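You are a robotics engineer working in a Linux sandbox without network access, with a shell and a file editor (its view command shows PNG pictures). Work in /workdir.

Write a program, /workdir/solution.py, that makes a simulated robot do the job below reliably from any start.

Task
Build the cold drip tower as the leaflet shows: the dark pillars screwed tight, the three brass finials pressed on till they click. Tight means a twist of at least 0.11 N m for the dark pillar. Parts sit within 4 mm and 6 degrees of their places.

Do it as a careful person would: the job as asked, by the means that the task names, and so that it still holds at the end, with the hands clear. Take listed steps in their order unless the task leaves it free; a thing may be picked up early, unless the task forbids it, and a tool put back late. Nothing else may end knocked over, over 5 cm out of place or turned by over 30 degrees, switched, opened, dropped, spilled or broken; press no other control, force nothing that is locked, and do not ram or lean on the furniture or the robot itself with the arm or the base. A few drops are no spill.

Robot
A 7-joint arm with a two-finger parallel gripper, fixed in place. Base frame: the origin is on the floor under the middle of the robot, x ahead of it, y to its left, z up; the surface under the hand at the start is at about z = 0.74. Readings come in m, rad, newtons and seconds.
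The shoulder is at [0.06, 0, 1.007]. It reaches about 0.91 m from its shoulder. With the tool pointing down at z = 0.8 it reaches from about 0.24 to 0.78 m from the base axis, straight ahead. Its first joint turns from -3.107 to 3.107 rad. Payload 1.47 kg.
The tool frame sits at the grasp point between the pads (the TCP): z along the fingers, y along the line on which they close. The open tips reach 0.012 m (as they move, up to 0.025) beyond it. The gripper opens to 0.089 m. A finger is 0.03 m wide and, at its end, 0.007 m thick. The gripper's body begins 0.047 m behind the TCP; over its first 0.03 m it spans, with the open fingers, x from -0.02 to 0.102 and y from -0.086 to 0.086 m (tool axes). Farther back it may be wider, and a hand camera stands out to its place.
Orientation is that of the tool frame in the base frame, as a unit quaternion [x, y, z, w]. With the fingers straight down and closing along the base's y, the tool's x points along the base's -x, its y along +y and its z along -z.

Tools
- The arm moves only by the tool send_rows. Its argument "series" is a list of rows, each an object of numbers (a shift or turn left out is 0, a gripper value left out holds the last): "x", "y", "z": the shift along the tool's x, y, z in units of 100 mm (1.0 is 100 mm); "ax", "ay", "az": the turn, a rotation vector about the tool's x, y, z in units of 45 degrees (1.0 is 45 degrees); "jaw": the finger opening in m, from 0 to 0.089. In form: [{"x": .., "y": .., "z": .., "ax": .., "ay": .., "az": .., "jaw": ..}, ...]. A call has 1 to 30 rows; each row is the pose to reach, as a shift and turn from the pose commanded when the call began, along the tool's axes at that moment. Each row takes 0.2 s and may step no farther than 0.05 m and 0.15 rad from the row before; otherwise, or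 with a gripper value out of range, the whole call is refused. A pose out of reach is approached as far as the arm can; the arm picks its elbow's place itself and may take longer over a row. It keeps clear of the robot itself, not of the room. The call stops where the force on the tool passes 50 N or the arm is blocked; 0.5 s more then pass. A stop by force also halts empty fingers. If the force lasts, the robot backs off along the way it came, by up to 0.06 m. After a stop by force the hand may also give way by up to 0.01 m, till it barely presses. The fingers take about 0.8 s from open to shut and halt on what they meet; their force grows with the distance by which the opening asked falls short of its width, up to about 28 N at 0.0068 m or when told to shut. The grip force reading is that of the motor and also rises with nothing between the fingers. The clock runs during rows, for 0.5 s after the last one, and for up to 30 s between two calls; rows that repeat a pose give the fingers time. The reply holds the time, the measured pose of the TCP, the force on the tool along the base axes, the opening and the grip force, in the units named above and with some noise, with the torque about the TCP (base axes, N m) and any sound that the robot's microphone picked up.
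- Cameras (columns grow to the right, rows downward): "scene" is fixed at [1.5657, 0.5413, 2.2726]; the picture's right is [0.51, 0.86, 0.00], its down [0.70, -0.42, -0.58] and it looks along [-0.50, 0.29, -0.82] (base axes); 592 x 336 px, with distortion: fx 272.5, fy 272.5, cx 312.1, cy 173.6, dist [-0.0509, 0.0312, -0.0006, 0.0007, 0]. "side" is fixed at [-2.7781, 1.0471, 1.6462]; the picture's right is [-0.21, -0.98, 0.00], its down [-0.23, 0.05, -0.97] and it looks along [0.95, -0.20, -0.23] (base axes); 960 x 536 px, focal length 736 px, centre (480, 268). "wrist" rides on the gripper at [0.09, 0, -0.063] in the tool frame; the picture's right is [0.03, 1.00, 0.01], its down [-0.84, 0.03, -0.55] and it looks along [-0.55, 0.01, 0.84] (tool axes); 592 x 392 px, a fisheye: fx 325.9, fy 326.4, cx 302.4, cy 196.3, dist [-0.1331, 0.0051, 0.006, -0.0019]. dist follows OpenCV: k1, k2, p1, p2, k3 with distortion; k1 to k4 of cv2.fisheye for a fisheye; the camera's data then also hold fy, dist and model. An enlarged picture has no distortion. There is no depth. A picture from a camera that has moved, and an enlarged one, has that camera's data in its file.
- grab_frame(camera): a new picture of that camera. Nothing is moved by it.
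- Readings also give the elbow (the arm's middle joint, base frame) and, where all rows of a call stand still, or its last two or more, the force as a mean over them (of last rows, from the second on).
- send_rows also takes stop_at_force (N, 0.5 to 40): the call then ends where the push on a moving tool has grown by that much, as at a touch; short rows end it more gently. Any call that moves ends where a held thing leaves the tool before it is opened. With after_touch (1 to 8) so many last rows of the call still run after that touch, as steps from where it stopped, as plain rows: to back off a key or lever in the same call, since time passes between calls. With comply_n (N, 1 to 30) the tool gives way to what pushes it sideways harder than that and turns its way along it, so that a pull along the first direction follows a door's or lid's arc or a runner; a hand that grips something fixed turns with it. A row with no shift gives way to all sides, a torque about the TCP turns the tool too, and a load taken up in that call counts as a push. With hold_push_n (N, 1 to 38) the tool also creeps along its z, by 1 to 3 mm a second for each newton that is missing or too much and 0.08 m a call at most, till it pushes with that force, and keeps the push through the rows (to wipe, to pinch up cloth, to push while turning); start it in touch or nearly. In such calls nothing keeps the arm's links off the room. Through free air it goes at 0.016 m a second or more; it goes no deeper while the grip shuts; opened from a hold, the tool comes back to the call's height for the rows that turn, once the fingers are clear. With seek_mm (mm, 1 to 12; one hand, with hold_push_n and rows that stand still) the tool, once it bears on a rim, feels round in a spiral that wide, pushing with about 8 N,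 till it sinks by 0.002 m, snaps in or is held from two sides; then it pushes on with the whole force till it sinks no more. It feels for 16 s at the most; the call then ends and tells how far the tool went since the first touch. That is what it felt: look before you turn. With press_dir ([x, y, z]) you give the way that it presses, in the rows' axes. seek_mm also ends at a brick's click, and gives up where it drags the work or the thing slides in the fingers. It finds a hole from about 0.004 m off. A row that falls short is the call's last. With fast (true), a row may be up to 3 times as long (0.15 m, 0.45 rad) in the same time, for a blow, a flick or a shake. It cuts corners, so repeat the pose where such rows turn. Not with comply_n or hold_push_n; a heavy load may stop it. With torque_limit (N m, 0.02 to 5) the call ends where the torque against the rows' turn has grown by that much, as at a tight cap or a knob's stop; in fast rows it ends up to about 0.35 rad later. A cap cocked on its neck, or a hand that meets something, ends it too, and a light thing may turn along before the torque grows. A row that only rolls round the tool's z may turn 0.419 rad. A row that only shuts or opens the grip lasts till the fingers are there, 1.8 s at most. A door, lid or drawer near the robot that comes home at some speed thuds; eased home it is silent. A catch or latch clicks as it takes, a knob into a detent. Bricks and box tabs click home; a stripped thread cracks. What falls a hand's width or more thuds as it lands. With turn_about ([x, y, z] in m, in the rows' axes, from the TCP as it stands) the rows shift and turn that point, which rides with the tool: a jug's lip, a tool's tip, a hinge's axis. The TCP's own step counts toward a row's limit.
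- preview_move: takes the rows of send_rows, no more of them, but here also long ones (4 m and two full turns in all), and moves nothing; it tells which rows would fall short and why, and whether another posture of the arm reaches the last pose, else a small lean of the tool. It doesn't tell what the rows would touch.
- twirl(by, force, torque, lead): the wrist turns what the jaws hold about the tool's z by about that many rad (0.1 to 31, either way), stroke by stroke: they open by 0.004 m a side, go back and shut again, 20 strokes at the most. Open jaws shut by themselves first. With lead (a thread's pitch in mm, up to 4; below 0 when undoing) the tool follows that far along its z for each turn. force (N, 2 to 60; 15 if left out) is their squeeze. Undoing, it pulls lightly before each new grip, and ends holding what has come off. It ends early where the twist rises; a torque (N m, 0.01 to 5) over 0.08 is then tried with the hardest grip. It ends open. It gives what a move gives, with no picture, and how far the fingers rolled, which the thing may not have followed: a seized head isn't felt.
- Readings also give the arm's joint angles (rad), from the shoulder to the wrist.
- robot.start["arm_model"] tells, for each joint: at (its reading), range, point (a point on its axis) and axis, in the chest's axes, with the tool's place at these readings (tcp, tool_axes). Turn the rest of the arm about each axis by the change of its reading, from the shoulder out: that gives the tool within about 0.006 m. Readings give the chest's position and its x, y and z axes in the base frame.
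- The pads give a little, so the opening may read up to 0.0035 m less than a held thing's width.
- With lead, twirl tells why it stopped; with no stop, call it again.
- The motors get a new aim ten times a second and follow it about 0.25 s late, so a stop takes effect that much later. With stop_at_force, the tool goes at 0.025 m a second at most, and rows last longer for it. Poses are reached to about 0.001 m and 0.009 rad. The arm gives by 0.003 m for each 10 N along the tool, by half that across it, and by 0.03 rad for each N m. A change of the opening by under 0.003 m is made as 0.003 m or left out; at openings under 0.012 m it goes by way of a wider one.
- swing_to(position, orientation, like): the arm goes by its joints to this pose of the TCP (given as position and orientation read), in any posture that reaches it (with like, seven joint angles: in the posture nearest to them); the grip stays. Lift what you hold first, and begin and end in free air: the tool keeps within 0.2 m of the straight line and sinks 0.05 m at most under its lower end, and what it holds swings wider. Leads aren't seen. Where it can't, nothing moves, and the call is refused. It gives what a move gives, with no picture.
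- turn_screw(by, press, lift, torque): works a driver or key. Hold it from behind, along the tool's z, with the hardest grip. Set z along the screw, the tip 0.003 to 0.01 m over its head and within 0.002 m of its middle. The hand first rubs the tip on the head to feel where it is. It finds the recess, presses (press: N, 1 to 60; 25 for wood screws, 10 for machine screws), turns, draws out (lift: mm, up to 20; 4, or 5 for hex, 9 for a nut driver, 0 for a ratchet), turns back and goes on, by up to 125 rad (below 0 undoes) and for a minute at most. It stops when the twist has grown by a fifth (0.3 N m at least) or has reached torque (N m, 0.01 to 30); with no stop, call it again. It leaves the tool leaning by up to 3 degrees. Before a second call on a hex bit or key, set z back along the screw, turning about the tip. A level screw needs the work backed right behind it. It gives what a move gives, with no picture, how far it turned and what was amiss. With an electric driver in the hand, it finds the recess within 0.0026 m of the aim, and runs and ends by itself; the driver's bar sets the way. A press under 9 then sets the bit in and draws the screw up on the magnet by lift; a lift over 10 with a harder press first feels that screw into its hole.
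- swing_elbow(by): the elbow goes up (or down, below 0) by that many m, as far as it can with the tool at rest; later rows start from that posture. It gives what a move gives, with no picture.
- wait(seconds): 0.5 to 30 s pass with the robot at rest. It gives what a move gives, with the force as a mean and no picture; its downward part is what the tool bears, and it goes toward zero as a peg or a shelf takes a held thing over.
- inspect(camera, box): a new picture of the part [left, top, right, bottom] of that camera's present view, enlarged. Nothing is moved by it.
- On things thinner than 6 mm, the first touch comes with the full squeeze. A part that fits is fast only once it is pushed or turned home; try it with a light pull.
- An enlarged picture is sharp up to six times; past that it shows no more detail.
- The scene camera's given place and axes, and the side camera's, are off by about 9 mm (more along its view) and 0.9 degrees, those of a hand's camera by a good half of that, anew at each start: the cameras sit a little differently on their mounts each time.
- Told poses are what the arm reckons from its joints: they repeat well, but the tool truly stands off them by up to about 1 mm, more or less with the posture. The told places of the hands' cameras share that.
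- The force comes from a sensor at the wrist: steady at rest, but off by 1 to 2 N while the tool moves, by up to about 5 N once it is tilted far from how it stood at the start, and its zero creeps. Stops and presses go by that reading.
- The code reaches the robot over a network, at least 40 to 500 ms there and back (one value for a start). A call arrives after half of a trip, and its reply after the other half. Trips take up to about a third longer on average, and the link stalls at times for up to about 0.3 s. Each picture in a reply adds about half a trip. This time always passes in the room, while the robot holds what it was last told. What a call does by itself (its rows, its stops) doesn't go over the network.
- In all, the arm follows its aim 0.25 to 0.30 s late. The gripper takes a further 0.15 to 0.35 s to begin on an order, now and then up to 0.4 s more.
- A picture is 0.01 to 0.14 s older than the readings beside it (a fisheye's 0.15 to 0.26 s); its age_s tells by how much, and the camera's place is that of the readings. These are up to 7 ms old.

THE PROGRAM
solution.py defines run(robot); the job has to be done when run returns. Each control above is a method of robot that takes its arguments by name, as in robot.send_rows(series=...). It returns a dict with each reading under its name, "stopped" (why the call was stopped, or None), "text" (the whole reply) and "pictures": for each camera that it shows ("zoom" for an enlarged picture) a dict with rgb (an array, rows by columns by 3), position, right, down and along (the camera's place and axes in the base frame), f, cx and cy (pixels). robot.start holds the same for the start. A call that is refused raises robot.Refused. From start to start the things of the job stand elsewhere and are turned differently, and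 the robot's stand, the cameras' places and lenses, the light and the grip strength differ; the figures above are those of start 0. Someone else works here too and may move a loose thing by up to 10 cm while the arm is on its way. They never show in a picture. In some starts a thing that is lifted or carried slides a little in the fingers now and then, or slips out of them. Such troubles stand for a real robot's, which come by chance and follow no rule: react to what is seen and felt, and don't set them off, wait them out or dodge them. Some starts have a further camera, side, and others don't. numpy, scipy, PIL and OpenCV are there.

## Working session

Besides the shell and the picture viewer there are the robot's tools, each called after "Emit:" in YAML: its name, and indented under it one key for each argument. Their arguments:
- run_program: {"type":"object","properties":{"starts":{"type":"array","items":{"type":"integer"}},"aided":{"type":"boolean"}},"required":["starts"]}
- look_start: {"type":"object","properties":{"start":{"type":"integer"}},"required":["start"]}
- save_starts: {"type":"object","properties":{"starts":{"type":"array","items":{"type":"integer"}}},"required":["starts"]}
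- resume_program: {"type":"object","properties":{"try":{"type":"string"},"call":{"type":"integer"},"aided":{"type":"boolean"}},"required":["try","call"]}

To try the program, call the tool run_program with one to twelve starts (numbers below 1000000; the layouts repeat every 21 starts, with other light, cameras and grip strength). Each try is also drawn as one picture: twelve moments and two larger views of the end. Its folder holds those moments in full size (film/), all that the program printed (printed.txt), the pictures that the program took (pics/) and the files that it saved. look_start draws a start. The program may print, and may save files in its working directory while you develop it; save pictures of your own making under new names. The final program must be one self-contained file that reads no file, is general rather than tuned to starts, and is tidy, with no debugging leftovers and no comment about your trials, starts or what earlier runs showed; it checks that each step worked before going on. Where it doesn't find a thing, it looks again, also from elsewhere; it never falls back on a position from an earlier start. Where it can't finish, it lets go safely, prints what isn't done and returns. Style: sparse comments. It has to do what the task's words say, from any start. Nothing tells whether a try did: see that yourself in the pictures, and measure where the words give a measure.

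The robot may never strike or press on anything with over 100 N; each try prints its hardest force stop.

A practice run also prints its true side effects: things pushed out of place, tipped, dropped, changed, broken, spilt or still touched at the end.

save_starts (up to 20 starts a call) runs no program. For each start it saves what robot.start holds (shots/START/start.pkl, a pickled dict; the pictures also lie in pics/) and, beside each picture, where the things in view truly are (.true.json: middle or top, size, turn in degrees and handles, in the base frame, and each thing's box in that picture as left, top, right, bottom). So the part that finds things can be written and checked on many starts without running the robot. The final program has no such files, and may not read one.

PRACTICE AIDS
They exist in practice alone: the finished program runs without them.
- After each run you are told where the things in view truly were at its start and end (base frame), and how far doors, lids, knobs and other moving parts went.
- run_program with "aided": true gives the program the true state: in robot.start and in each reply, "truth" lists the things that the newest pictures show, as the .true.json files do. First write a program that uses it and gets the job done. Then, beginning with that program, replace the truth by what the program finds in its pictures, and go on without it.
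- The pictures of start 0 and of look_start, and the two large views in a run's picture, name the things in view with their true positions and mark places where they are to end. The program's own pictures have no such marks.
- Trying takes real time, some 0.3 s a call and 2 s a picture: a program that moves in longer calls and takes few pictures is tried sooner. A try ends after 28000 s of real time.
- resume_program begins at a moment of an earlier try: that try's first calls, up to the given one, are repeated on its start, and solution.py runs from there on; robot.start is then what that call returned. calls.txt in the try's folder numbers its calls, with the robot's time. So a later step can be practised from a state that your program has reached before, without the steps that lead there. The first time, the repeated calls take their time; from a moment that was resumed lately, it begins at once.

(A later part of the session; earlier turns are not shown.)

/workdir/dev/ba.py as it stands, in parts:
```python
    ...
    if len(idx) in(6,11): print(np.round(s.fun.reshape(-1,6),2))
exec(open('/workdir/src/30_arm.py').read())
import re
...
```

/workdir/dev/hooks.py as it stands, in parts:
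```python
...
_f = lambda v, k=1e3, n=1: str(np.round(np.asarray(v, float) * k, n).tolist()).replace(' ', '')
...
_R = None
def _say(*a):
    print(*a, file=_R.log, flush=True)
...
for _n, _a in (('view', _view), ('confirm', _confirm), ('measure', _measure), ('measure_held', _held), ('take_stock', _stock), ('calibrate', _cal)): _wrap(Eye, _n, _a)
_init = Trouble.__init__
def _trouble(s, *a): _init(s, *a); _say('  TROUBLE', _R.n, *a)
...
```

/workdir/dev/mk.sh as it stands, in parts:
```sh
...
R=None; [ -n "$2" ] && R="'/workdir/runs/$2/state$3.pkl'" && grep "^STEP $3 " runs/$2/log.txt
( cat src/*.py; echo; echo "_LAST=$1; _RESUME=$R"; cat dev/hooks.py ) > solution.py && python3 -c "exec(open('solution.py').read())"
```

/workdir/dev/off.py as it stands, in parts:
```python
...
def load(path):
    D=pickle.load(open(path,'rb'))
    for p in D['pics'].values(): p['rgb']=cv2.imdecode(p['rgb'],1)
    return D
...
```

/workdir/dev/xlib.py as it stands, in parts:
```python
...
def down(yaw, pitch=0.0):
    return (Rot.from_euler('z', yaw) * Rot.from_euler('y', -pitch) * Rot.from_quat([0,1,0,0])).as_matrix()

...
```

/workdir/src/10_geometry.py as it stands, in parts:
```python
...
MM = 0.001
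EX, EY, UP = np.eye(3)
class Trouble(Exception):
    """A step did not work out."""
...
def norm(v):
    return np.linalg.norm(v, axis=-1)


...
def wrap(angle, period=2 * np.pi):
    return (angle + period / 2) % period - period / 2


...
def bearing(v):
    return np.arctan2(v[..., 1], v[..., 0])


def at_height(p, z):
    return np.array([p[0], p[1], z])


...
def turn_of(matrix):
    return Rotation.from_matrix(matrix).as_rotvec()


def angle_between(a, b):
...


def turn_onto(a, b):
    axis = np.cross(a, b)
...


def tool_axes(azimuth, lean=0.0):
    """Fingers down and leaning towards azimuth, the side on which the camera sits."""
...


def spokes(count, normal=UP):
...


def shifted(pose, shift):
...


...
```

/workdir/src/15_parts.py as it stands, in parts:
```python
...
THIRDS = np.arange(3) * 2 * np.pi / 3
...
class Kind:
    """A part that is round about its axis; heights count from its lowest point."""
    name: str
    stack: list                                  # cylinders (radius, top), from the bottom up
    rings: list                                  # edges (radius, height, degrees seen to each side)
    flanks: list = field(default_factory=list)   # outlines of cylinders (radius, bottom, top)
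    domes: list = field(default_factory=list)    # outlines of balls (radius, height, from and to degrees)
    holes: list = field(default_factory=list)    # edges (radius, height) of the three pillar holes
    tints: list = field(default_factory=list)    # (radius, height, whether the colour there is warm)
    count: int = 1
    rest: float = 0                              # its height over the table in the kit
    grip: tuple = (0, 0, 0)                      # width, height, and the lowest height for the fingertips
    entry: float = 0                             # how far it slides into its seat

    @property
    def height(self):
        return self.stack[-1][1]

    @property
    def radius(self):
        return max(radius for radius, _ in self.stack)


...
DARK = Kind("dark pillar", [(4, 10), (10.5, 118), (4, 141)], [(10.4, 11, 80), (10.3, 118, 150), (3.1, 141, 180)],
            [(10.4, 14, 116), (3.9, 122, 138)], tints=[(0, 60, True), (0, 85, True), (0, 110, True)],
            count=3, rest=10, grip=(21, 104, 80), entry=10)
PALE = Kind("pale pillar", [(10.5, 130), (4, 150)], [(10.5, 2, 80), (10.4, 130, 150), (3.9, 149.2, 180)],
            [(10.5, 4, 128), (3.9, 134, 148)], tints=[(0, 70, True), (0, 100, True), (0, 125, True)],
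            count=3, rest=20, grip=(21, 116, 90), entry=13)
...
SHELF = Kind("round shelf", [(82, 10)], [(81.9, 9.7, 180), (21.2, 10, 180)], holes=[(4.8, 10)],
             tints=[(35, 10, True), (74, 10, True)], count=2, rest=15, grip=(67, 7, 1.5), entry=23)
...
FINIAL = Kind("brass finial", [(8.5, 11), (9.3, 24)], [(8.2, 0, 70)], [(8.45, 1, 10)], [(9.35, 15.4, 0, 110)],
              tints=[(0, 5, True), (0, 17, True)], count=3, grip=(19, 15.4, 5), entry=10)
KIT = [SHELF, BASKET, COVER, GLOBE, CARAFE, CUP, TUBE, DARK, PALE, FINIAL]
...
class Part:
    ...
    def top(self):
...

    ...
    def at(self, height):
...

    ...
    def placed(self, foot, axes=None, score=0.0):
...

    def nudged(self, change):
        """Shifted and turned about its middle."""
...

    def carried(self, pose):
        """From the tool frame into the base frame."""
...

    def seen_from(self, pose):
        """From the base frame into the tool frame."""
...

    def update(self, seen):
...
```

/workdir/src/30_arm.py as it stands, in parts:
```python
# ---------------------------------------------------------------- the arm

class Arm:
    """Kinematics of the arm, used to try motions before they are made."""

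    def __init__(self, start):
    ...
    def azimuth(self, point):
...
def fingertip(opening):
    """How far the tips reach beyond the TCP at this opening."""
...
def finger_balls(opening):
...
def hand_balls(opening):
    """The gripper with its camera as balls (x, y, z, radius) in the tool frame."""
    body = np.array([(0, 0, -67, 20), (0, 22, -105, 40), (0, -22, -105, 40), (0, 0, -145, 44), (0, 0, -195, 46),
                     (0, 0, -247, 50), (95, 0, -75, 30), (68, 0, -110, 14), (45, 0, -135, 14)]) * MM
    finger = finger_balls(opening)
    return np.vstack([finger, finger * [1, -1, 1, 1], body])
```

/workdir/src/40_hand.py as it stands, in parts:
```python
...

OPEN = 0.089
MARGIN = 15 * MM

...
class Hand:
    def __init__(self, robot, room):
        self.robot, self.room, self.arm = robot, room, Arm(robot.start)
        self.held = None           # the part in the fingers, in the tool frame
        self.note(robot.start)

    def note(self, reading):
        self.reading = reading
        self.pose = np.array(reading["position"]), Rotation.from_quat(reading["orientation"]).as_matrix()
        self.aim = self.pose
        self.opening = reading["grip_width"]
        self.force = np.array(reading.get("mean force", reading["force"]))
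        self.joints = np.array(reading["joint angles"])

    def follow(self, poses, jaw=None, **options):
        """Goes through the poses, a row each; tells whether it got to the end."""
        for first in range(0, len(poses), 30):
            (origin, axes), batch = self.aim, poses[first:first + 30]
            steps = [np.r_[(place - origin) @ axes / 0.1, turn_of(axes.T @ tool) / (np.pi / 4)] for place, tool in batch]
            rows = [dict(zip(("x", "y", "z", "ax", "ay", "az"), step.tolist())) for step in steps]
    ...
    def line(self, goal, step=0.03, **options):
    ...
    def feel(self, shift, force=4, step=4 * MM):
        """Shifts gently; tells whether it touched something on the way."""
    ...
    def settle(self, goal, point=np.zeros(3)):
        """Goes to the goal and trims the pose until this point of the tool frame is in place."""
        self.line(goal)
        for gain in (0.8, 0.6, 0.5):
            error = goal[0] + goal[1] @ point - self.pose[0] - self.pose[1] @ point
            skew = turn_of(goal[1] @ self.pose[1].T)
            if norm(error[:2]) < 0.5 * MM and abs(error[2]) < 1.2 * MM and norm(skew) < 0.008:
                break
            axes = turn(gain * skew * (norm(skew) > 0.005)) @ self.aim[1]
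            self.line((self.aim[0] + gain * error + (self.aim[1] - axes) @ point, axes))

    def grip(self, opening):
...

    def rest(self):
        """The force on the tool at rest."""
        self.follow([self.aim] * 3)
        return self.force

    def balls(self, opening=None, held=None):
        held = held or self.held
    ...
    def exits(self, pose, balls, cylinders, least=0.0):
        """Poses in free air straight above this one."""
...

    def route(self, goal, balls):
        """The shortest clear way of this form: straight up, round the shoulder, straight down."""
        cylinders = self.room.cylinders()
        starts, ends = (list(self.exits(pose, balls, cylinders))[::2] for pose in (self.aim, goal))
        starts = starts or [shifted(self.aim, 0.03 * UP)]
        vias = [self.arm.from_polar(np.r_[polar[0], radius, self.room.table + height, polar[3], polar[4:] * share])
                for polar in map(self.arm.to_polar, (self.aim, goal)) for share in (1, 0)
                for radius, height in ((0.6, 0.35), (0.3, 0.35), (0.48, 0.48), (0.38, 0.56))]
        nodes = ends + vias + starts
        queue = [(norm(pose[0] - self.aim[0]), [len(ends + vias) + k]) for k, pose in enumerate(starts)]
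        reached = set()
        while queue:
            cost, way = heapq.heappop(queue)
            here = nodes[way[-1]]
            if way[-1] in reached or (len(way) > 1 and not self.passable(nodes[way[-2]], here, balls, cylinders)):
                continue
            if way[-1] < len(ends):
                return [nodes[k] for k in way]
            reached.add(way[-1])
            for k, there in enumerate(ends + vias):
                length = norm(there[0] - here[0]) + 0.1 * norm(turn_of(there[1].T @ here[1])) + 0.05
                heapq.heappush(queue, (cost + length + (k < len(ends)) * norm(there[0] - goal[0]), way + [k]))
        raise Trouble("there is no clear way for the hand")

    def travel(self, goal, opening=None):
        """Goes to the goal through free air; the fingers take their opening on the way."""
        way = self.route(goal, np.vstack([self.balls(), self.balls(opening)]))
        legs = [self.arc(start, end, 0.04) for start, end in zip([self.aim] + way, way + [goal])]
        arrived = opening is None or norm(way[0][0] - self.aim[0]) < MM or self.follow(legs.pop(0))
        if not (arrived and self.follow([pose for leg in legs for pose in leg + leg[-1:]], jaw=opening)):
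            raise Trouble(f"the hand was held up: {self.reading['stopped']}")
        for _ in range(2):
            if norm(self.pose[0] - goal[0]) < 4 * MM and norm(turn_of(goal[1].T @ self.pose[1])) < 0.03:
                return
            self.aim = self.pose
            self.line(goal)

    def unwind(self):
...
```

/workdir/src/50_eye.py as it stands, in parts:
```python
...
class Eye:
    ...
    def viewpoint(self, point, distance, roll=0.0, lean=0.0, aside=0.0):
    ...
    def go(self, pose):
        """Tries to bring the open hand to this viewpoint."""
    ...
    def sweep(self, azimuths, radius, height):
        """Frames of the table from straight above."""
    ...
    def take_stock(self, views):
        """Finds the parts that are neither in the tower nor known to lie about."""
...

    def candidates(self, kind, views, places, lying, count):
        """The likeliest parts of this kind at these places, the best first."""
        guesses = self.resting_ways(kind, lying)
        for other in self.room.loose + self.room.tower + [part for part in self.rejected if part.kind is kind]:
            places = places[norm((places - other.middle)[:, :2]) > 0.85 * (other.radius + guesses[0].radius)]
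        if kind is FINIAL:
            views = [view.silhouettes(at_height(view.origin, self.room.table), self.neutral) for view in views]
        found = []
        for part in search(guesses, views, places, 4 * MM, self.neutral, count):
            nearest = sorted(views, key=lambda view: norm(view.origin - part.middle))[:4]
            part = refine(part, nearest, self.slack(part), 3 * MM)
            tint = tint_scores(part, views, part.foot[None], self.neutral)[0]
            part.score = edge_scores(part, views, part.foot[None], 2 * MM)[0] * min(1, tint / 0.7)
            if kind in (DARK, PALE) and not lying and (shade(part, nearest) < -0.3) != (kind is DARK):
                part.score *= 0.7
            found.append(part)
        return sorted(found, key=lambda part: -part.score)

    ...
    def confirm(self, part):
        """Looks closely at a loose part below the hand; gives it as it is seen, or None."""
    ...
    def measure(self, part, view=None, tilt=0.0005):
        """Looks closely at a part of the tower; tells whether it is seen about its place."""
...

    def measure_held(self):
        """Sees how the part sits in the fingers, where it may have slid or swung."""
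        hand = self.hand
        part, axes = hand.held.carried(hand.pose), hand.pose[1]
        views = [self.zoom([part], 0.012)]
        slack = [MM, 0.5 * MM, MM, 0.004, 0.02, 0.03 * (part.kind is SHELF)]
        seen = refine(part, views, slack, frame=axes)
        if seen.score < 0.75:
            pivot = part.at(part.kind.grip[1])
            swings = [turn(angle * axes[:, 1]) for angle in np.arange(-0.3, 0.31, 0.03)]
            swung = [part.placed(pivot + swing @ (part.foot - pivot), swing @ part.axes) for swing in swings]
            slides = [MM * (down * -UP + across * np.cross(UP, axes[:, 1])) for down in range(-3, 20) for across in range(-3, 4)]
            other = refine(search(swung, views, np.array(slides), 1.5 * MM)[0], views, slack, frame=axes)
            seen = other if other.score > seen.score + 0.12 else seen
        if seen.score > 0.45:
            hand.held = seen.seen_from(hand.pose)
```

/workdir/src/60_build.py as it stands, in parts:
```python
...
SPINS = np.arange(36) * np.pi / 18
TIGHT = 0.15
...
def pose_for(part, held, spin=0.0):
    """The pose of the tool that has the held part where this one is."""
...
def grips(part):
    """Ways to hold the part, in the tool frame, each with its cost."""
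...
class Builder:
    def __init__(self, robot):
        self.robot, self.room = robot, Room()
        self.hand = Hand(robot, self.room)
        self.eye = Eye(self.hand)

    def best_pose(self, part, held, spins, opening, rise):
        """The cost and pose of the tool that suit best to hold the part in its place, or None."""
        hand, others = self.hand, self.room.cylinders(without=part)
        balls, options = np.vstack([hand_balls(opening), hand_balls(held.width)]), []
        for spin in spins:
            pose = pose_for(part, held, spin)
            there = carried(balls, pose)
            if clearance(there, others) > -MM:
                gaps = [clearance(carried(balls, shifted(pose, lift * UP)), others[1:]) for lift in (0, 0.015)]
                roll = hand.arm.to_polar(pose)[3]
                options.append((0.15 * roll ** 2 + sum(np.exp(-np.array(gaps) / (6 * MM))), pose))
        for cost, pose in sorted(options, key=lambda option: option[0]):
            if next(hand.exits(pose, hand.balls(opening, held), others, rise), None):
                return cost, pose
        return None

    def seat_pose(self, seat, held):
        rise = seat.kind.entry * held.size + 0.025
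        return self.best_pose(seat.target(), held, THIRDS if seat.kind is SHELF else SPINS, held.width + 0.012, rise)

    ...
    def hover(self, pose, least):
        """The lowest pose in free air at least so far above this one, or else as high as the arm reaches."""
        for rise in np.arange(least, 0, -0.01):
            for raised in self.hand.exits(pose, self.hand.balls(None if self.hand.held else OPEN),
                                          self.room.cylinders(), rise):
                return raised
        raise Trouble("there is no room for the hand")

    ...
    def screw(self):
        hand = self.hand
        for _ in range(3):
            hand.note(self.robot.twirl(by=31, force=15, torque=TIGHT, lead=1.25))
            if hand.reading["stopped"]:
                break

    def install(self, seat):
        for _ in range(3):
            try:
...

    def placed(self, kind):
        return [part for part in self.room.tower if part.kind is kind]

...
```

View /tmp/a.png

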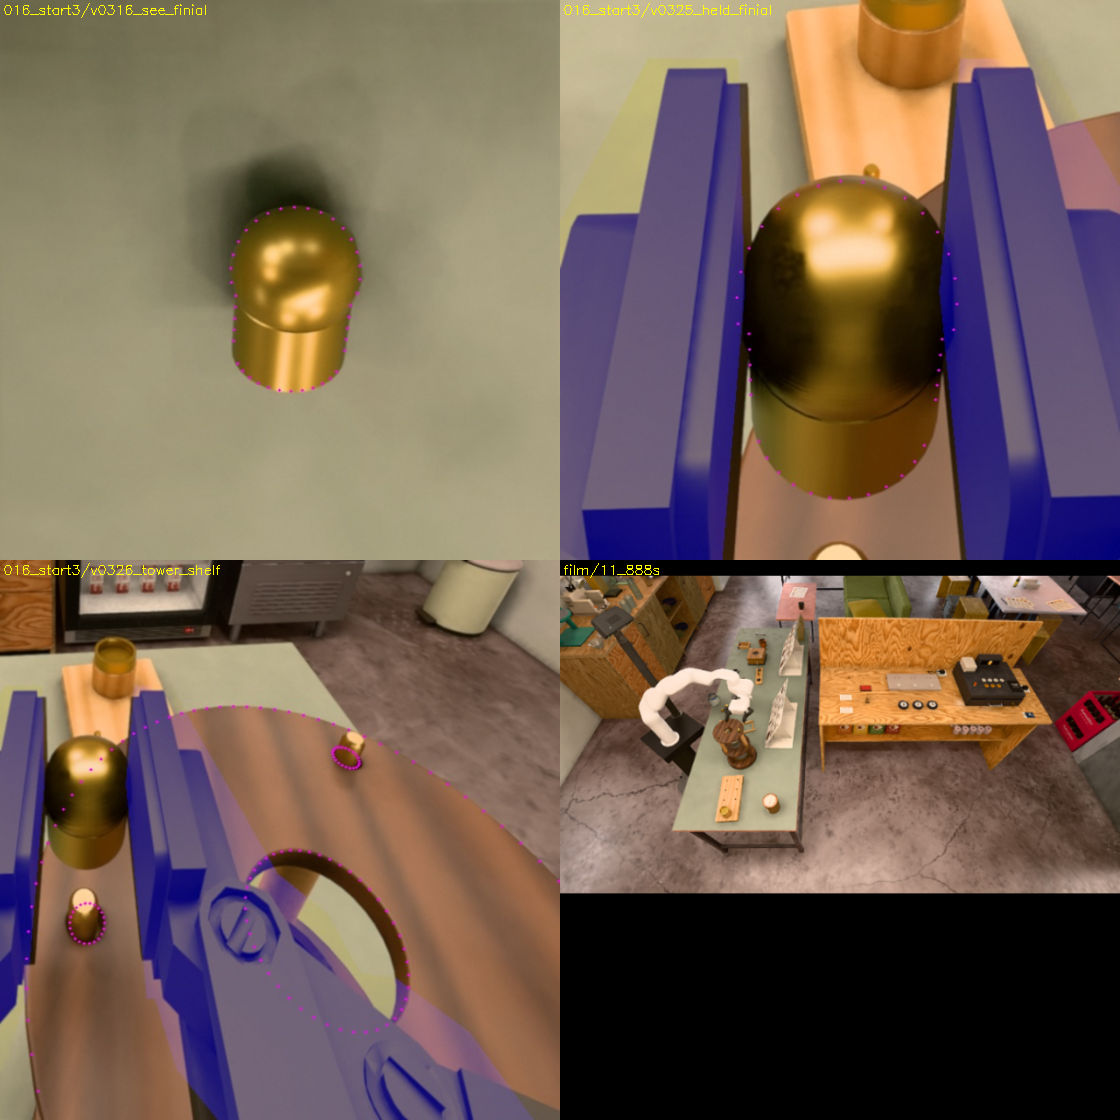

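View /workdir/runs/016_start3/film.png

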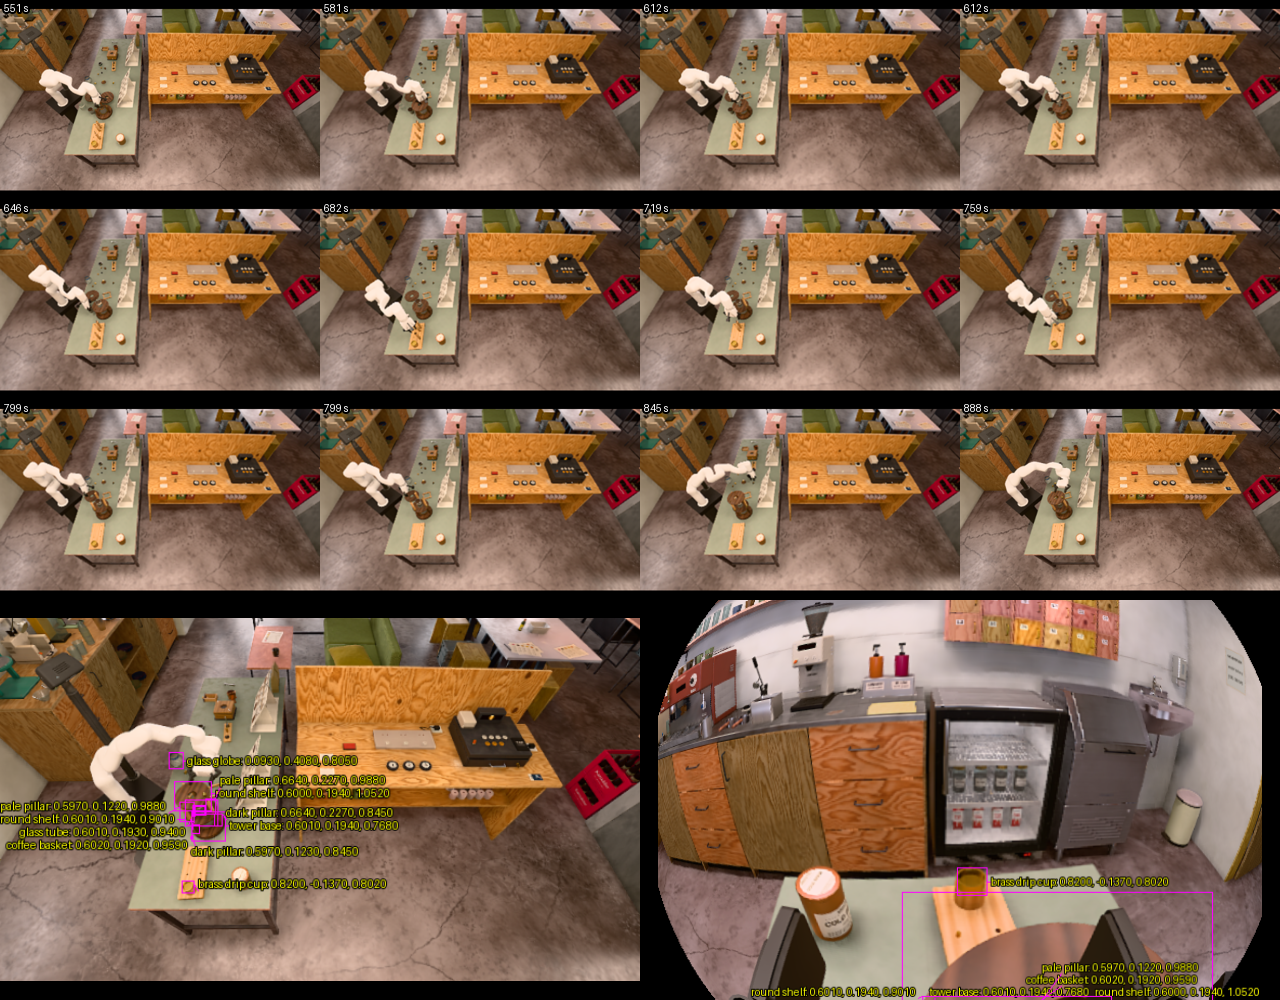

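```bash
cd /workdir && python3 -c "
import pickle
s=pickle.load(open('runs/016_start3/start.pkl','rb')); print(s['arm_model']['range'], [k for k in s])"; grep -h -B3 -A3 twirl runs/013_start3/log.txt | cut -c1-420 | head -30; cat runs/015_start3/log.txt | grep -v '^#' | cut -c1-150 | head -60
```

```text
[[-3.05433, 3.05433], [-2.02458, 2.05949], [-3.05433, 3.05433], [-0.05236, 3.15905], [-3.05433, 3.05433], [-1.65806, 3.10669], [-3.05433, 3.05433]] ['stopped', 'text', 'time_s', 'position', 'orientation', 'force', 'torque', 'grip_width', 'grip_force', 'joint angles', 'elbow', 'chest position', 'chest axes', 'truth', 'pictures', 'arm_model']
#74 183s put>insert>feel 11 {'stop_at_force': 4} p[663.5,227.7,894.9] F[2.0,1.2,0.2] T[-0.05,-0.01,0.0] w22.1 q[0.6,0.7,-0.3,1.3,0.2,1.2,-0.1] stopped in row 8: the force on the tool changed by as much as was asked; the commanded pose now lies on the row's line, as far along as the tool got
#75 184s put>insert>rest 3  p[663.5,227.6,894.9] F[2.6,1.6,-0.2] T[-0.04,-0.03,-0.01] w22.1 q[0.6,0.7,-0.3,1.3,0.2,1.2,-0.1] 
  inserted [0.1 0.2 4.2] [ 2.63  1.6  -0.18]
#76 247s put>screw twirl {'by': 31, 'force': 15, 'torque': 0.15, 'lead': 1.25} p[664.3,227.8,890.5] F[0.1,-0.1,-0.2] T[0.02,0.01,0.01] w32.8 q[0.7,0.7,-0.5,1.3,0.4,1.2,3.0] fingers rolled: 18.85 strokes: 7
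#77 268s put>screw twirl {'by': 31, 'force': 15, 'torque': 0.15, 'lead': 1.25} p[664.1,227.8,890.4] F[-0.0,-0.1,0.1] T[0.01,-0.01,0.01] w32.8 q[0.4,0.7,-0.0,1.3,0.0,1.2,0.5] fingers rolled: 0.367 strokes: 2 stopped: the twist at the wrist rose to the torque asked for
#78 269s put>grip 2  p[664.1,227.8,890.4] F[-0.0,-0.1,0.1] T[0.03,-0.01,0.01] w32.8 q[0.4,0.7,-0.0,1.3,0.0,1.2,0.5] 
#79 271s put 4  p[664.1,227.8,910.7] F[0.0,0.1,0.0] T[0.0,0.0,0.0] w32.8 q[0.4,0.7,-0.0,1.3,0.0,1.2,0.5] 
#80 272s put>travel 2  p[663.9,227.7,970.1] F[-0.1,-0.2,-0.2] T[0.03,-0.02,0.0] w32.8 q[0.4,0.6,-0.0,1.1,0.0,1.4,0.5] 
--
#97 301s put>insert>feel 11 {'stop_at_force': 4} p[540.0,233.0,896.0] F[0.1,0.2,0.4] T[-0.03,0.01,0.01] w22.4 q[0.3,0.3,0.2,1.9,-0.1,1.0,-0.0] stopped in row 7: the force on the tool changed by as much as was asked; the commanded pose now lies on the row's line, as far along as the tool got
#98 302s put>insert>rest 3  p[540.0,233.0,896.0] F[-0.0,-0.0,0.2] T[-0.04,0.01,0.01] w22.4 q[0.3,0.3,0.2,1.9,-0.1,1.0,-0.0] 
  inserted [0.1 0.3 5.3] [-0.03 -0.04  0.22]
#99 364s put>screw twirl {'by': 31, 'force': 15, 'torque': 0.15, 'lead': 1.25} p[540.6,232.9,891.8] F[0.0,0.1,0.0] T[0.01,-0.01,0.01] w34.4 q[0.6,0.3,-0.1,1.9,0.1,1.0,2.7] fingers rolled: 18.5 strokes: 7
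#100 387s put>screw twirl {'by': 31, 'force': 15, 'torque': 0.15, 'lead': 1.25} p[540.7,232.4,892.7] F[-0.1,0.1,0.2] T[0.01,0.03,0.01] w34.4 q[0.2,0.3,0.3,1.9,-0.1,1.0,-0.5] fingers rolled: 0.698 strokes: 2 stopped: the twist at the wrist rose to the torque asked for
#101 388s put>grip 2  p[540.7,232.4,892.7] F[0.1,0.0,0.2] T[0.02,0.03,0.01] w34.4 q[0.2,0.3,0.3,1.9,-0.1,1.0,-0.5] 
#102 389s put 4  p[540.4,232.8,913.1] F[0.1,0.1,0.2] T[0.0,0.01,0.0] w34.4 q[0.2,0.3,0.3,1.9,-0.1,1.0,-0.5] 
#103 391s put>travel 2  p[540.4,232.8,952.8] F[0.1,0.2,0.2] T[-0.02,0.02,0.0] w34.4 q[0.2,0.2,0.3,1.8,-0.1,1.1,-0.5] 
--
#120 421s put>insert>feel 11 {'stop_at_force': 4} p[596.4,123.7,894.8] F[0.2,0.1,0.8] T[-0.02,0.04,0.0] w22.1 q[0.1,0.3,0.1,1.8,-0.0,1.0,0.1] stopped in row 7: the force on the tool changed by as much as was asked; the commanded pose now lies on the row's line, as far along as the tool got
#121 422s put>insert>rest 3  p[596.4,123.7,894.8] F[-0.0,0.1,0.7] T[-0.03,0.03,0.02] w22.1 q[0.1,0.3,0.1,1.8,-0.0,1.0,0.1] 
  inserted [-0.1  0.2  4.6] [-0.01  0.08  0.67]
#122 486s put>screw twirl {'by': 31, 'force': 15, 'torque': 0.15, 'lead': 1.25} p[597.1,123.9,890.4] F[-0.0,0.2,0.2] T[-0.01,-0.01,0.01] w32.8 q[0.5,0.4,-0.3,1.8,0.1,1.0,2.8] fingers rolled: 18.5 strokes: 7
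#123 508s put>screw twirl {'by': 31, 'force': 15, 'torque': 0.15, 'lead': 1.25} p[597.2,123.9,890.9] F[0.1,0.0,0.3] T[0.0,0.02,0.01] w32.8 q[0.1,0.4,0.2,1.8,-0.1,1.0,-0.4] fingers rolled: 0.716 strokes: 2 stopped: the twist at the wrist rose to the torque asked for
#124 509s put>grip 2  p[597.2,123.9,890.9] F[0.1,0.1,0.3] T[-0.01,0.0,0.01] w32.8 q[0.1,0.4,0.2,1.8,-0.1,1.0,-0.4] 
#125 511s put 4  p[597.3,123.7,911.3] F[-0.2,0.2,0.4] T[-0.01,-0.03,0.01] w32.8 q[0.1,0.3,0.2,1.8,-0.1,1.0,-0.4] 
#126 512s put>travel 2  p[597.0,123.6,970.5] F[0.0,0.3,0.0] T[-0.03,-0.01,0.01] w32.8 q[0.1,0.3,0.2,1.7,-0.1,1.2,-0.4] 
STEP 5 round shelf after call 151 cpu 0
  measure 153 dark True 0.68 [662.6,226.9,767.7] moved [-1.0,-0.3,0.0] axis [0.001,0.001] spin 19.9
  measure 154 dark True 0.95 [540.0,232.5,767.7] moved [-0.1,-0.3,0.0] axis [-0.0,0.001] spin 29.9
  measure 155 dark True 0.93 [596.8,123.0,767.8] moved [0.1,-0.2,0.0] axis [0.0,0.001] spin 9.9
  confirm 157 shelf (0.98, '[475.6,362.2,769.2]', 'moved', '[0.1,0.1,0.0]', 'axis', '[0.001,0.006,1.0]')
  held 166 shelf 0.87 foot moved [-0.2,0.1,0.6] turned [-0.001,-0.0,0.006]
  inserted [0.1 0.  0.2] [-0.09  0.06 -0.77]
  measure 176 shelf True 0.91 [599.6,193.4,895.1] moved [-0.4,-0.9,0.0] axis [0.0,0.0] spin 27.0
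STEP 6 glass tube after call 176 cpu 2
  confirm 178 tube (0.74, '[356.5,91.2,794.2]', 'moved', '[-0.4,0.6,0.0]', 'axis', '[0.001,0.0,1.0]')
  held 186 tube 0.84 foot moved [0.2,0.2,-0.2] turned [-0.001,-0.002,-0.0]
  measure 187 shelf True 0.87 [600.0,193.7,895.1] moved [0.4,0.2,0.0] axis [0.0,0.0] spin 27.1
  inserted [ 0.2 -0.4 -2.8] [-0.17 -0.02  1.49]
  measure 198 tube True 0.62 [601.3,193.8,896.1] moved [1.2,0.2,-0.0] axis [-0.0,-0.0] spin 0.3
STEP 7 coffee basket after call 198 cpu 3
  confirm 200 basket (0.84, '[485.3,112.8,786.1]', 'moved', '[0.6,0.4,0.0]', 'axis', '[-0.0,0.0,1.0]')
  held 208 basket 0.78 foot moved [-0.2,0.2,-0.5] turned [-0.001,-0.004,0.0]
  measure 209 tube True 0.81 [601.2,193.2,896.1] moved [-0.0,-0.5,-0.0] axis [-0.0,-0.0] spin 0.3
  inserted [ 0.7 -0.6 -2.2] [0.07 0.35 0.62]
  measure 219 basket True 0.52 [602.9,192.5,923.1] moved [1.4,0.1,-0.0] axis [-0.0,-0.0] spin 140.3
STEP 8 pale pillar after call 219 cpu 6
  confirm 221 pale (0.94, '[806.5,-62.5,850.8]', 'moved', '[-0.2,0.2,0.0]', 'axis', '[-0.001,0.001,1.0]')
  held 231 pale 0.99 foot moved [0.7,-0.3,-0.1] turned [0.005,-0.007,-0.0]
  measure 232 shelf True 0.98 [599.5,193.5,895.1] moved [-0.5,-0.2,-0.0] axis [0.0,0.0] spin 26.7
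  inserted [0.6 1.  0.7] [0.17 1.01 0.25]
  measure 243 pale True 0.95 [663.2,226.7,905.8] moved [-0.5,-0.2,0.0] axis [-0.0,0.0] spin 30.7
STEP 9 pale pillar after call 243 cpu 8
  confirm 245 pale (0.69, '[723.0,30.8,850.8]', 'moved', '[0.2,0.4,0.0]', 'axis', '[0.0,0.0,1.0]')
  held 255 pale 1.0 foot moved [0.5,0.4,-0.9] turned [0.0,0.002,-0.0]
  measure 256 shelf True 0.97 [599.8,193.2,895.1] moved [0.3,-0.4,-0.0] axis [0.0,0.0] spin 26.5
  inserted [0.3 0.6 1.1] [-0.26  0.17  0.48]
  measure 265 pale True 0.97 [539.4,232.2,905.8] moved [-1.0,-0.4,0.0] axis [-0.0,0.0] spin 90.5
STEP 10 pale pillar after call 265 cpu 10
  confirm 267 pale (0.87, '[739.6,-2.5,850.8]', 'moved', '[-0.2,-0.1,0.0]', 'axis', '[-0.001,0.001,1.0]')
  held 276 pale 0.98 foot moved [0.7,0.4,0.1] turned [-0.001,0.004,0.0]
  measure 277 shelf True 0.89 [599.9,193.8,895.1] moved [0.1,0.6,0.0] axis [0.0,0.0] spin 27.5
  inserted [-0.   0.6  0.3] [0.02 0.33 0.44]
  measure 288 pale True 0.97 [596.5,122.5,905.9] moved [-0.4,-0.1,0.0] axis [-0.0,0.0] spin 10.3
STEP 11 round shelf after call 288 cpu 11
  measure 290 pale True 0.61 [658.2,225.0,905.9] moved [-5.1,-1.7,0.0] axis [0.014,0.005] spin 30.7
  measure 291 pale True 0.96 [539.9,232.1,905.9] moved [0.5,-0.1,0.0] axis [-0.002,0.002] spin 90.5
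  measure 292 pale True 0.97 [596.7,122.5,905.9] moved [0.2,-0.0,0.0] axis [-0.0,-0.001] spin 10.3
  confirm 294 shelf (0.98, '[303.9,270.0,768.9]', 'moved', '[0.3,0.2,-0.1]', 'axis', '[0.005,0.004,1.0]')
  held 304 shelf 0.96 foot moved [-0.6,-0.0,-0.6] turned [0.001,0.001,-0.004]
  inserted [-0.4 -0.2  1.1] [ 0.36  0.6  -0.01]
  measure 314 shelf True 0.78 [598.9,193.5,1046.1] moved [0.4,0.1,0.0] axis [0.0,0.0] spin 27.5
STEP 12 brass finial after call 314 cpu 13
  confirm 316 finial (0.98, '[365.7,590.9,757.8]', 'moved', '[2.0,-2.1,0.0]', 'axis', '[-0.288,0.955,0.071]')
  held 327 finial 1.0 foot moved [15.7,-0.5,-8.8] turned [0.0,0.249,0.0]
  measure 328 shelf True 0.79 [599.4,192.5,1046.1] moved [0.5,-1.0,0.0] axis [0.0,0.0] spin 28.0
  inserted [ 0.9 -0.1 14.7] [1.12 0.39 1.87]
  inserted [ 2.   1.3 14.7] [0.88 0.32 2.35]
  inserted [ 0.8  2.  14.7] [1.13 0.03 2.61]
  inserted [-1.5  1.9 15. ] [1.18 0.1  2.66]
  inserted [-1.5  1.7 15.2] [1.24 0.26 2.94]
  inserted [-0.7  1.7 14.8] [1.2  0.66 2.74]
  TROUBLE 350 it does not go in
Traceback (most recent call last):
  File "solution.py", line 1325, in run
    _run(_R); _say('END', _R.n)
```

```bash
cd /workdir && cp -r src /tmp/src_v1 && python3 - <<'EOF'
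import re
p='src/60_build.py'; s=open(p).read()
head=s[:s.index('    def seat_pose(self, seat, held):')]
body='''    def seat_pose(self, target, held, spins=None):
        spins = spins or (THIRDS if target.kind is SHELF else SPINS)
        return self.best_pose(target, held, spins, held.width + 0.012, target.entry + 0.025)

    def plan_grip(self, part, target=None):
        """The best pose of the tool to take the part such that it can be brought to the target, or None."""
        best, spins = (np.inf, None), SPINS
        if part.lying:
            spins = np.arctan2(part.axes[2, 1], part.axes[2, 0]) + np.array([np.pi] if target else [np.pi, 0])
        for cost, held in grips(part):
            taking = cost < best[0] and self.best_pose(part, held, spins, part.width + 0.016, 0.05)
            putting = taking and (self.seat_pose(target, part.seen_from(taking[1])) if target else taking)
            if putting and cost + taking[0] + putting[0] < best[0]:
                best = cost + taking[0] + putting[0], taking[1]
        return best[1]

    def hover(self, pose, least):
        """The lowest pose in free air at least so far above this one, or else as high as the arm reaches."""
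        balls = self.hand.balls(None if self.hand.held else OPEN)
        for rise in np.arange(least, 0, -0.01):
            for raised in self.hand.exits(pose, balls, self.room.cylinders(), rise):
                return raised
        raise Trouble("there is no room for the hand")

    def look_down_on(self, part, pose):
        rise = part.top[2] - pose[0][2] + (0.13 if part.kind is SHELF else 0.07)
        self.hand.travel(self.hover(pose, rise), OPEN)

    def locate(self, part, target):
        """Goes over a loose part and sees just where it lies."""
        for _ in range(4):
            pose = self.plan_grip(part, target) or self.plan_grip(part)
            if pose:
                self.look_down_on(part, pose)
            seen = pose and self.eye.confirm(part)
            if not seen:
                self.room.loose.remove(part)
                self.eye.rejected.append(part)
                raise Trouble(f"no {part.kind.name} can be taken where one seemed to be")
            moved = norm(seen.foot - part.foot)
            part.update(seen)
            if moved < 6 * MM:
                return

    def grasp(self, part, pose):
        hand, above = self.hand, UP if part.lying else part.axis
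        rise = (part.top - pose[0]) @ above + fingertip(part.width) + 5 * MM + part.radius * part.lying
        hand.travel(self.hover(pose, max(rise, hand.aim[0][2] - pose[0][2])), part.width + 0.016)
        hand.settle(shifted(pose, rise * above))
        if hand.feel(-rise * above) and (hand.pose[0] - pose[0]) @ above > 2.5 * MM:
            raise Trouble(f"a finger met something on the way to the {part.kind.name}")
        hand.grip(0)
        if not -5 * MM < hand.opening - part.width < 2 * MM:
            hand.grip(max(part.width, hand.opening) + 0.016)
            raise Trouble(f"the fingers did not close on the {part.kind.name}")

    def pick(self, target):
        hand, part = self.hand, self.eye.find(target.kind)
        self.locate(part, target)
        direct = self.plan_grip(part, target)
        pose = direct or self.plan_grip(part)
        if not pose:
            raise Trouble(f"the {part.kind.name} cannot be gripped where it is")
        self.grasp(part, pose)
        hand.held, self.origin = part.seen_from(pose), part
        self.room.loose.remove(part)
        hand.line(shifted(hand.aim, 0.03 * (UP if part.lying else part.axis)), 6 * MM)
        if not direct:
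            self.lay_anew(target)
            raise Trouble(f"the {part.kind.name} had to be laid anew")
        if part.kind.rest == 0:
            self.vacant.append(part.middle)

    def lay_anew(self, target):
        """Lays the held part down where, and turned so that, a grip brings it to the target."""
        part = self.origin
        for place, angle in itertools.product(self.vacant[:3] + [part.middle], SPINS[::4]):
            laid = part.nudged(np.r_[at_height(place - part.middle, 0), angle * UP])
            if self.seat_pose(laid, self.hand.held, [0]) and self.plan_grip(laid, target):
                part = laid
                break
        self.lay_down(part)

    def lay_down(self, part):
        self.bring(part, [0])
        self.lower(part)
        self.room.loose.append(part)
        self.release()

    def bring(self, target, spins=None):
        """Carries the held part over its place and sees how it sits in the fingers by now."""
        plan = self.seat_pose(target, self.hand.held, spins)
        if not plan:
            raise Trouble(f"the place of the {target.kind.name} is out of reach")
        self.hand.travel(self.hover(plan[1], target.entry + 0.04))
        self.eye.measure_held()

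    def aligned(self, target):
        """The pose next to the present one that has the held part at the target."""
        now = self.hand.held.carried(self.hand.pose)
        spin = bearing(turn_onto(now.axis, target.axis) @ now.axes[:, 0] @ target.axes)
        return pose_for(target, self.hand.held, spin - wrap(spin, THIRDS[1]) * (target.kind is SHELF))

    def lower(self, target):
        """Lowers the held part until it is felt to sit; where it lands on a rim, it is tried a little aside."""
        hand, entry, seated = self.hand, target.entry, target.kind.proud * target.size + 2 * MM
        for offset in np.vstack([np.zeros(3), 1.2 * MM * spokes(4), 2.4 * MM * spokes(7)]):
            pose = self.aligned(target)
            hand.settle(shifted(pose, offset + (entry + 4 * MM) * UP), hand.held.foot)
            start = hand.aim
            for force in (4, 8, 14, 20):
                hand.feel((pose[0][2] - hand.pose[0][2] - (3 + 0.4 * force) * MM) * UP, force, 2 * MM)
                short = hand.pose[0][2] - pose[0][2]
                if short < seated:
                    return
                if short > entry - 2 * MM:
                    break
            hand.line(shifted(start, 0.01 * UP), 8 * MM)
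            self.eye.measure_held()
        raise Trouble(f"the {target.kind.name} does not go into its place")

    def release(self):
        hand = self.hand
        opening, hand.held = hand.held.width + 0.012, None
        hand.grip(opening)
        hand.line(shifted(hand.aim, 0.02 * UP), 0.01)

    def put(self, seat):
        hand, eye, tower = self.hand, self.eye, self.room.tower
        self.bring(seat.target())
        if seat.kind is not SHELF:
            if not eye.track():
                raise Trouble("the tower is not where it was")
            if not seat.on[0].kind.holes:
                eye.measure(seat.on[0])
        target, hand.sounds = seat.target(), ""
        self.lower(target)
        pose, part = hand.pose, hand.held.carried(hand.pose)
        part = target.placed(at_height(part.foot, target.foot[2]), turn_onto(part.axis, UP) @ part.axes)
        tower.append(part)
        if part.kind is DARK and angle_between(pose[1][:, 2], -UP) < 0.025:
            self.screw()
        self.release()
        return part, pose

    def screw(self):
        hand = self.hand
        for _ in range(4):
            hand.note(self.robot.twirl(by=31, force=15, torque=TIGHT, lead=1.25))
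            if hand.reading["stopped"]:
                break
        self.tight = "torque" in str(hand.reading["stopped"])

    def tighten(self, pillar):
        """Takes a dark pillar that stands in the base from straight above and screws it in."""
        hand = self.hand
        plan = self.best_pose(pillar, next(grips(pillar))[1], SPINS, pillar.width + 0.016, 0.05)
        if not plan:
            raise Trouble("a dark pillar cannot be reached from above")
        self.look_down_on(pillar, plan[1])
        self.eye.measure(pillar.placed(pillar.at(4)), tilt=0.05)
        self.grasp(pillar, shifted(plan[1], 4 * MM * UP))
        self.screw()
        hand.line(shifted(hand.aim, 0.02 * UP), 0.01)

    def press(self, finial):
        """Presses a finial home with the side of the shut fingers until it is heard to snap."""
        hand, axes = self.hand, tool_axes(0.0, np.pi / 2).T
        under = finial.placed(np.array([-15, 0, 12]) * MM - FINIAL.height * finial.size * axes[:, 2], axes)
        plan = self.best_pose(finial, under, SPINS, 0, 0.02)
        if not plan:
            raise Trouble("a finial cannot be reached to press it")
        hand.travel(shifted(plan[1], 0.025 * UP), 0)
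        hand.grip(0)
        hand.settle(shifted(plan[1], 8 * MM * UP))
        if hand.feel(-14 * MM * UP, step=2 * MM):
            for force in (12, 20, 28, 38, 38):
                if hand.snapped:
                    break
                hand.follow([hand.aim] * 6, hold_push_n=force, press_dir=(-UP @ hand.aim[1]).tolist())
        hand.line(shifted(hand.aim, 0.03 * UP), 8 * MM)
        hand.aim = hand.pose

    def finish(self, part, pose):
        hand, eye = self.hand, self.eye
        if part.kind is DARK and not self.tight:
            self.tighten(part)
            pose = hand.pose
        if part.kind is FINIAL:
            self.press(part)
            if not hand.snapped:
                raise RuntimeError("no snap")
            return
        self.look_down_on(part, pose)
        before = part.foot
        if not eye.measure(part) or norm(part.foot - before) > 3.5 * MM:
            print("not seen in place", part.kind.name)

    def install(self, seat):
        hand = self.hand
        for _ in range(6):
            try:
                self.tight = False
                if not hand.held:
                    if seat.kind is SHELF:
                        self.check_studs(seat)
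                    self.pick(seat.target())
                return self.finish(*self.put(seat))
            except Lost:
                hand.held = None
            except Trouble:
                hand.line(shifted(hand.aim, 0.02 * UP), 0.01)
        raise Trouble("gave up")

    def check_studs(self, seat):
        """Measures the pillars that are to carry a shelf, looking in between two of them."""
        target = seat.target()
        roll = wrap(bearing(target.axes[:, 0]) + np.pi - self.hand.arm.azimuth(target.foot), THIRDS[1])
        if any(self.eye.go(self.eye.viewpoint(target.foot, 0.23, roll, lean)) for lean in (0, 0.2, 0.4)):
            for pillar in seat.on:
                self.eye.measure(pillar, tilt=0.015 if pillar.kind is PALE else 0.002)

'''
tail=s[s.index('    def placed(self, kind):'):]
head=head.replace('''        self.eye = Eye(self.hand)
''','''        self.eye = Eye(self.hand)
        self.origin = None         # the held part as it lay
        self.vacant = []           # places on the table that parts were taken from
''')
open(p,'w').write(head+body+tail)

p='src/15_parts.py'; s=open(p).read()
s=s.replace('''    entry: float = 0                             # how far it slides into its seat
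''','''    entry: float = 0                             # how far it slides into its seat
    proud: float = 0                             # how much of that is left to screwing or pressing
''')
s=s.replace("grip=(21, 104, 80), entry=10)","grip=(21, 104, 80), entry=10, proud=5)").replace("grip=(19, 15.4, 5), entry=10)","grip=(19, 15.4, 5), entry=10, proud=3)")
s=s.replace('''    @property
    def width(self):''','''    @property
    def entry(self):
        return self.kind.entry * self.size

    @property
    def width(self):''')
open(p,'w').write(s)

p='src/30_arm.py'; s=open(p).read()
s=s.replace('''    finger = finger_balls(opening)
    return np.vstack([finger, finger * [1, -1, 1, 1], body])''','''    finger = finger_balls(min(opening, OPEN))
    return np.vstack([finger, finger * [1, -1, 1, 1], body])''')
s=s.replace('''# ---------------------------------------------------------------- the arm
''','''# ---------------------------------------------------------------- the arm

OPEN = 0.089

''')
open(p,'w').write(s)

p='src/40_hand.py'; s=open(p).read()
s=s.replace("OPEN = 0.089\n","")
s=s.replace('''        self.note(robot.start)
''','''        self.sounds = ""
        self.note(robot.start)
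''')
s=s.replace('''        self.joints = np.array(reading["joint angles"])
''','''        self.joints = np.array(reading["joint angles"])
        self.sounds += " ".join(line for line in reading["text"].splitlines() if line.startswith("heard"))

    @property
    def snapped(self):
        return "snap" in self.sounds or "click" in self.sounds
''')
s=s.replace('''        self.line(goal)
        for gain in''','''        if not self.line(goal, 5 * MM, stop_at_force=5):
            raise Trouble("the hand met something in its way")
        for gain in''')
s=s.replace('''    def rest(self):
        """The force on the tool at rest."""
        self.follow([self.aim] * 3)
        return self.force

''','')
s=s.replace('''        self.force = np.array(reading.get("mean force", reading["force"]))
''','')
s=s.replace('''    def route(self, goal, balls):
        """The shortest clear way of this form: straight up, round the shoulder, straight down."""
        cylinders = self.room.cylinders()
        starts, ends = (list(self.exits(pose, balls, cylinders))[::2] for pose in (self.aim, goal))
        starts = starts or [shifted(self.aim, 0.03 * UP)]
''','''    def route(self, goal, balls, floor):
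        """The shortest clear way of this form: straight up, round the shoulder above the floor, straight down."""
        cylinders = self.room.cylinders()
        starts, ends = (list(self.exits(pose, balls, cylinders))[::2] for pose in (self.aim, goal))
        starts = starts or [shifted(self.aim, 0.03 * UP)]
        cylinders[0, 6] += floor
''')
s=s.replace('''        raise Trouble("there is no clear way for the hand")
''','''        return None
''')
s=s.replace('''        way = self.route(goal, np.vstack([self.balls(), self.balls(opening)]))
''','''        balls, far = np.vstack([self.balls(), self.balls(opening)]), norm((goal[0] - self.aim[0])[:2]) > 0.05
        way = far and self.route(goal, balls, 0.11) or self.route(goal, balls, 0)
        if not way:
            raise Trouble("there is no clear way for the hand")
''')
s=s.replace('''        for _ in range(2):
            if norm(self.pose[0] - goal[0]) < 4 * MM and norm(turn_of(goal[1].T @ self.pose[1])) < 0.03:
                return
            self.aim = self.pose
            self.line(goal)
''','''        for _ in range(3):
            if norm(self.pose[0] - goal[0]) < 4 * MM and norm(turn_of(goal[1].T @ self.pose[1])) < 0.03:
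                return
            self.aim = self.pose
            self.line(goal)
        raise Trouble("the arm falls short")
''')
open(p,'w').write(s)

p='src/50_eye.py'; s=open(p).read()
s=s.replace('''    def candidates(self''','''    def find(self, kind):
        """A loose part of this kind; the table is searched anew when none is known."""
        room = self.room
        for radius, height in ((0.55, 0.48), (0.4, 0.5), (0.65, 0.42), (None, None)):
            known = [part for part in room.loose if part.kind is kind]
            if known:
                return known[0]
            if radius:
                azimuths = self.arm.azimuth(room.tower[0].foot) + np.radians(np.arange(-64, 81, 16))
                self.take_stock(self.sweep(azimuths, radius, height))
        raise Trouble(f"no {kind.name} is to be seen")

    def candidates(self''')
s=s.replace('''    def measure_held(self):''','''    def track(self):
        """Sets the whole tower right by its topmost plate; tells whether that is seen about its place."""
        plate = [part for part in self.room.tower if part.kind.holes][-1]
        others = [(part, part.seen_from((plate.foot, plate.axes))) for part in self.room.tower if part is not plate]
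        found = self.measure(plate)
        for part, relative in others:
            part.update(relative.carried((plate.foot, plate.axes)))
        return found

    def measure_held(self):''')
open(p,'w').write(s)

p='dev/hooks.py'; s=open(p).read()
s=s.replace("_init = Trouble.__init__","""_al = Builder.aligned
def _aligned(s, t):
    s.hand.goal = _al(s, t); return s.hand.goal
Builder.aligned = _aligned
_feel = Hand.feel
def _felt(s, *a, **k):
    r = _feel(s, *a, **k)
    if traceback.extract_stack()[-2].name == 'lower': _say('  lowered', _R.n, r, _f(s.pose[0] - s.goal[0]), 'F', _f(s.reading['force'], 1))
    return r
Hand.feel = _felt
_init = Trouble.__init__""")
s=s.replace("            return r\n        return call","""                if name == 'twirl' or 'heard' in extra: _say('  ' + name, s.n, k.get('hold_push_n', ''), _f(r['force'], 1), extra[:120])
            return r
        return call""")
open(p,'w').write(s)
EOF
dev/mk.sh 20 015_start3 12
```

```text
STEP 12 brass finial after call 314 cpu 13
```

Emit:
resume_program:
  try: "015_start3"
  call: 314
  aided: true

```text
start 3: the program ran to its end; ended at 962 s after 68 calls; force stops 0; side effects: none; picture: runs/017_start3/film.png
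truly, at the start (base frame, m): tower base middle [0.601, 0.195, 0.768], turned -63.0 degrees; glass carafe middle [0.488, -0.093, 0.799], turned -4.0 degrees; round shelf middle [0.304, 0.271, 0.77], turned -87.0 degrees; round shelf middle [0.476, 0.362, 0.77], turned -7.0 degrees; glass tube middle [0.357, 0.091, 0.795], turned -173.0 degrees; coffee basket middle [0.485, 0.112, 0.787], turned 30.0 degrees; pale pillar middle [0.723, 0.031, 0.852], turned -143.0 degrees; pale pillar middle [0.74, -0.003, 0.852], turned 57.0 degrees; pale pillar middle [0.807, -0.063, 0.852], turned -152.0 degrees; brass drip cup middle [0.82, -0.137, 0.802], turned -23.0 degrees; glass globe middle [0.093, 0.408, 0.805], turned 148.0 degrees; globe cover middle [0.249, 0.524, 0.767], turned 25.0 degrees; dark pillar middle [0.658, 0.01, 0.836], turned -87.0 degrees; dark pillar middle [0.699, -0.04, 0.836], turned -19.0 degrees; dark pillar middle [0.74, -0.09, 0.836], turned -122.0 degrees; brass finial middle [0.179, 0.394, 0.759], turned -60.0 degrees
truly, at the end (base frame, m): tower base middle [0.601, 0.194, 0.768], turned -63.0 degrees; glass carafe middle [0.601, 0.194, 0.829], turned 36.0 degrees; round shelf middle [0.6, 0.194, 1.052], turned -63.0 degrees; round shelf middle [0.601, 0.194, 0.901], turned -63.0 degrees; glass tube middle [0.601, 0.193, 0.94], turned -173.0 degrees; coffee basket middle [0.602, 0.192, 0.959], turned 171.0 degrees; pale pillar middle [0.541, 0.232, 0.988], turned -52.0 degrees; pale pillar middle [0.597, 0.123, 0.988], turned 67.0 degrees; pale pillar middle [0.664, 0.227, 0.988], turned -121.0 degrees; brass drip cup middle [0.82, -0.137, 0.802], turned -23.0 degrees; glass globe middle [0.093, 0.408, 0.805], turned 148.0 degrees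; globe cover middle [0.249, 0.524, 0.767], turned 25.0 degrees; dark pillar middle [0.664, 0.227, 0.845], turned -58.0 degrees; dark pillar middle [0.541, 0.233, 0.845], turned -31.0 degrees; dark pillar middle [0.597, 0.123, 0.845], turned -126.0 degrees; brass finial middle [0.179, 0.394, 0.759], turned -60.0 degrees
Traceback (most recent call last):
  File "solution.py", line 1474, in run
    _run(_R); _say('END', _R.n)
    ~~~~^^^^
  File "solution.py", line 1377, in run
    Builder(robot).build()
    ~~~~~~~~~~~~~~~~~~~~^^
  File "solution.py", line 1373, in build
    self.install(seat)
    ~~~~~~~~~~~~^^^^^^
  File "solution.py", line 1457, in _inst
    return _install(s, seat)
  File "solution.py", line 1345, in install
    raise Trouble("gave up")
<run_path>.Trouble: gave up
```

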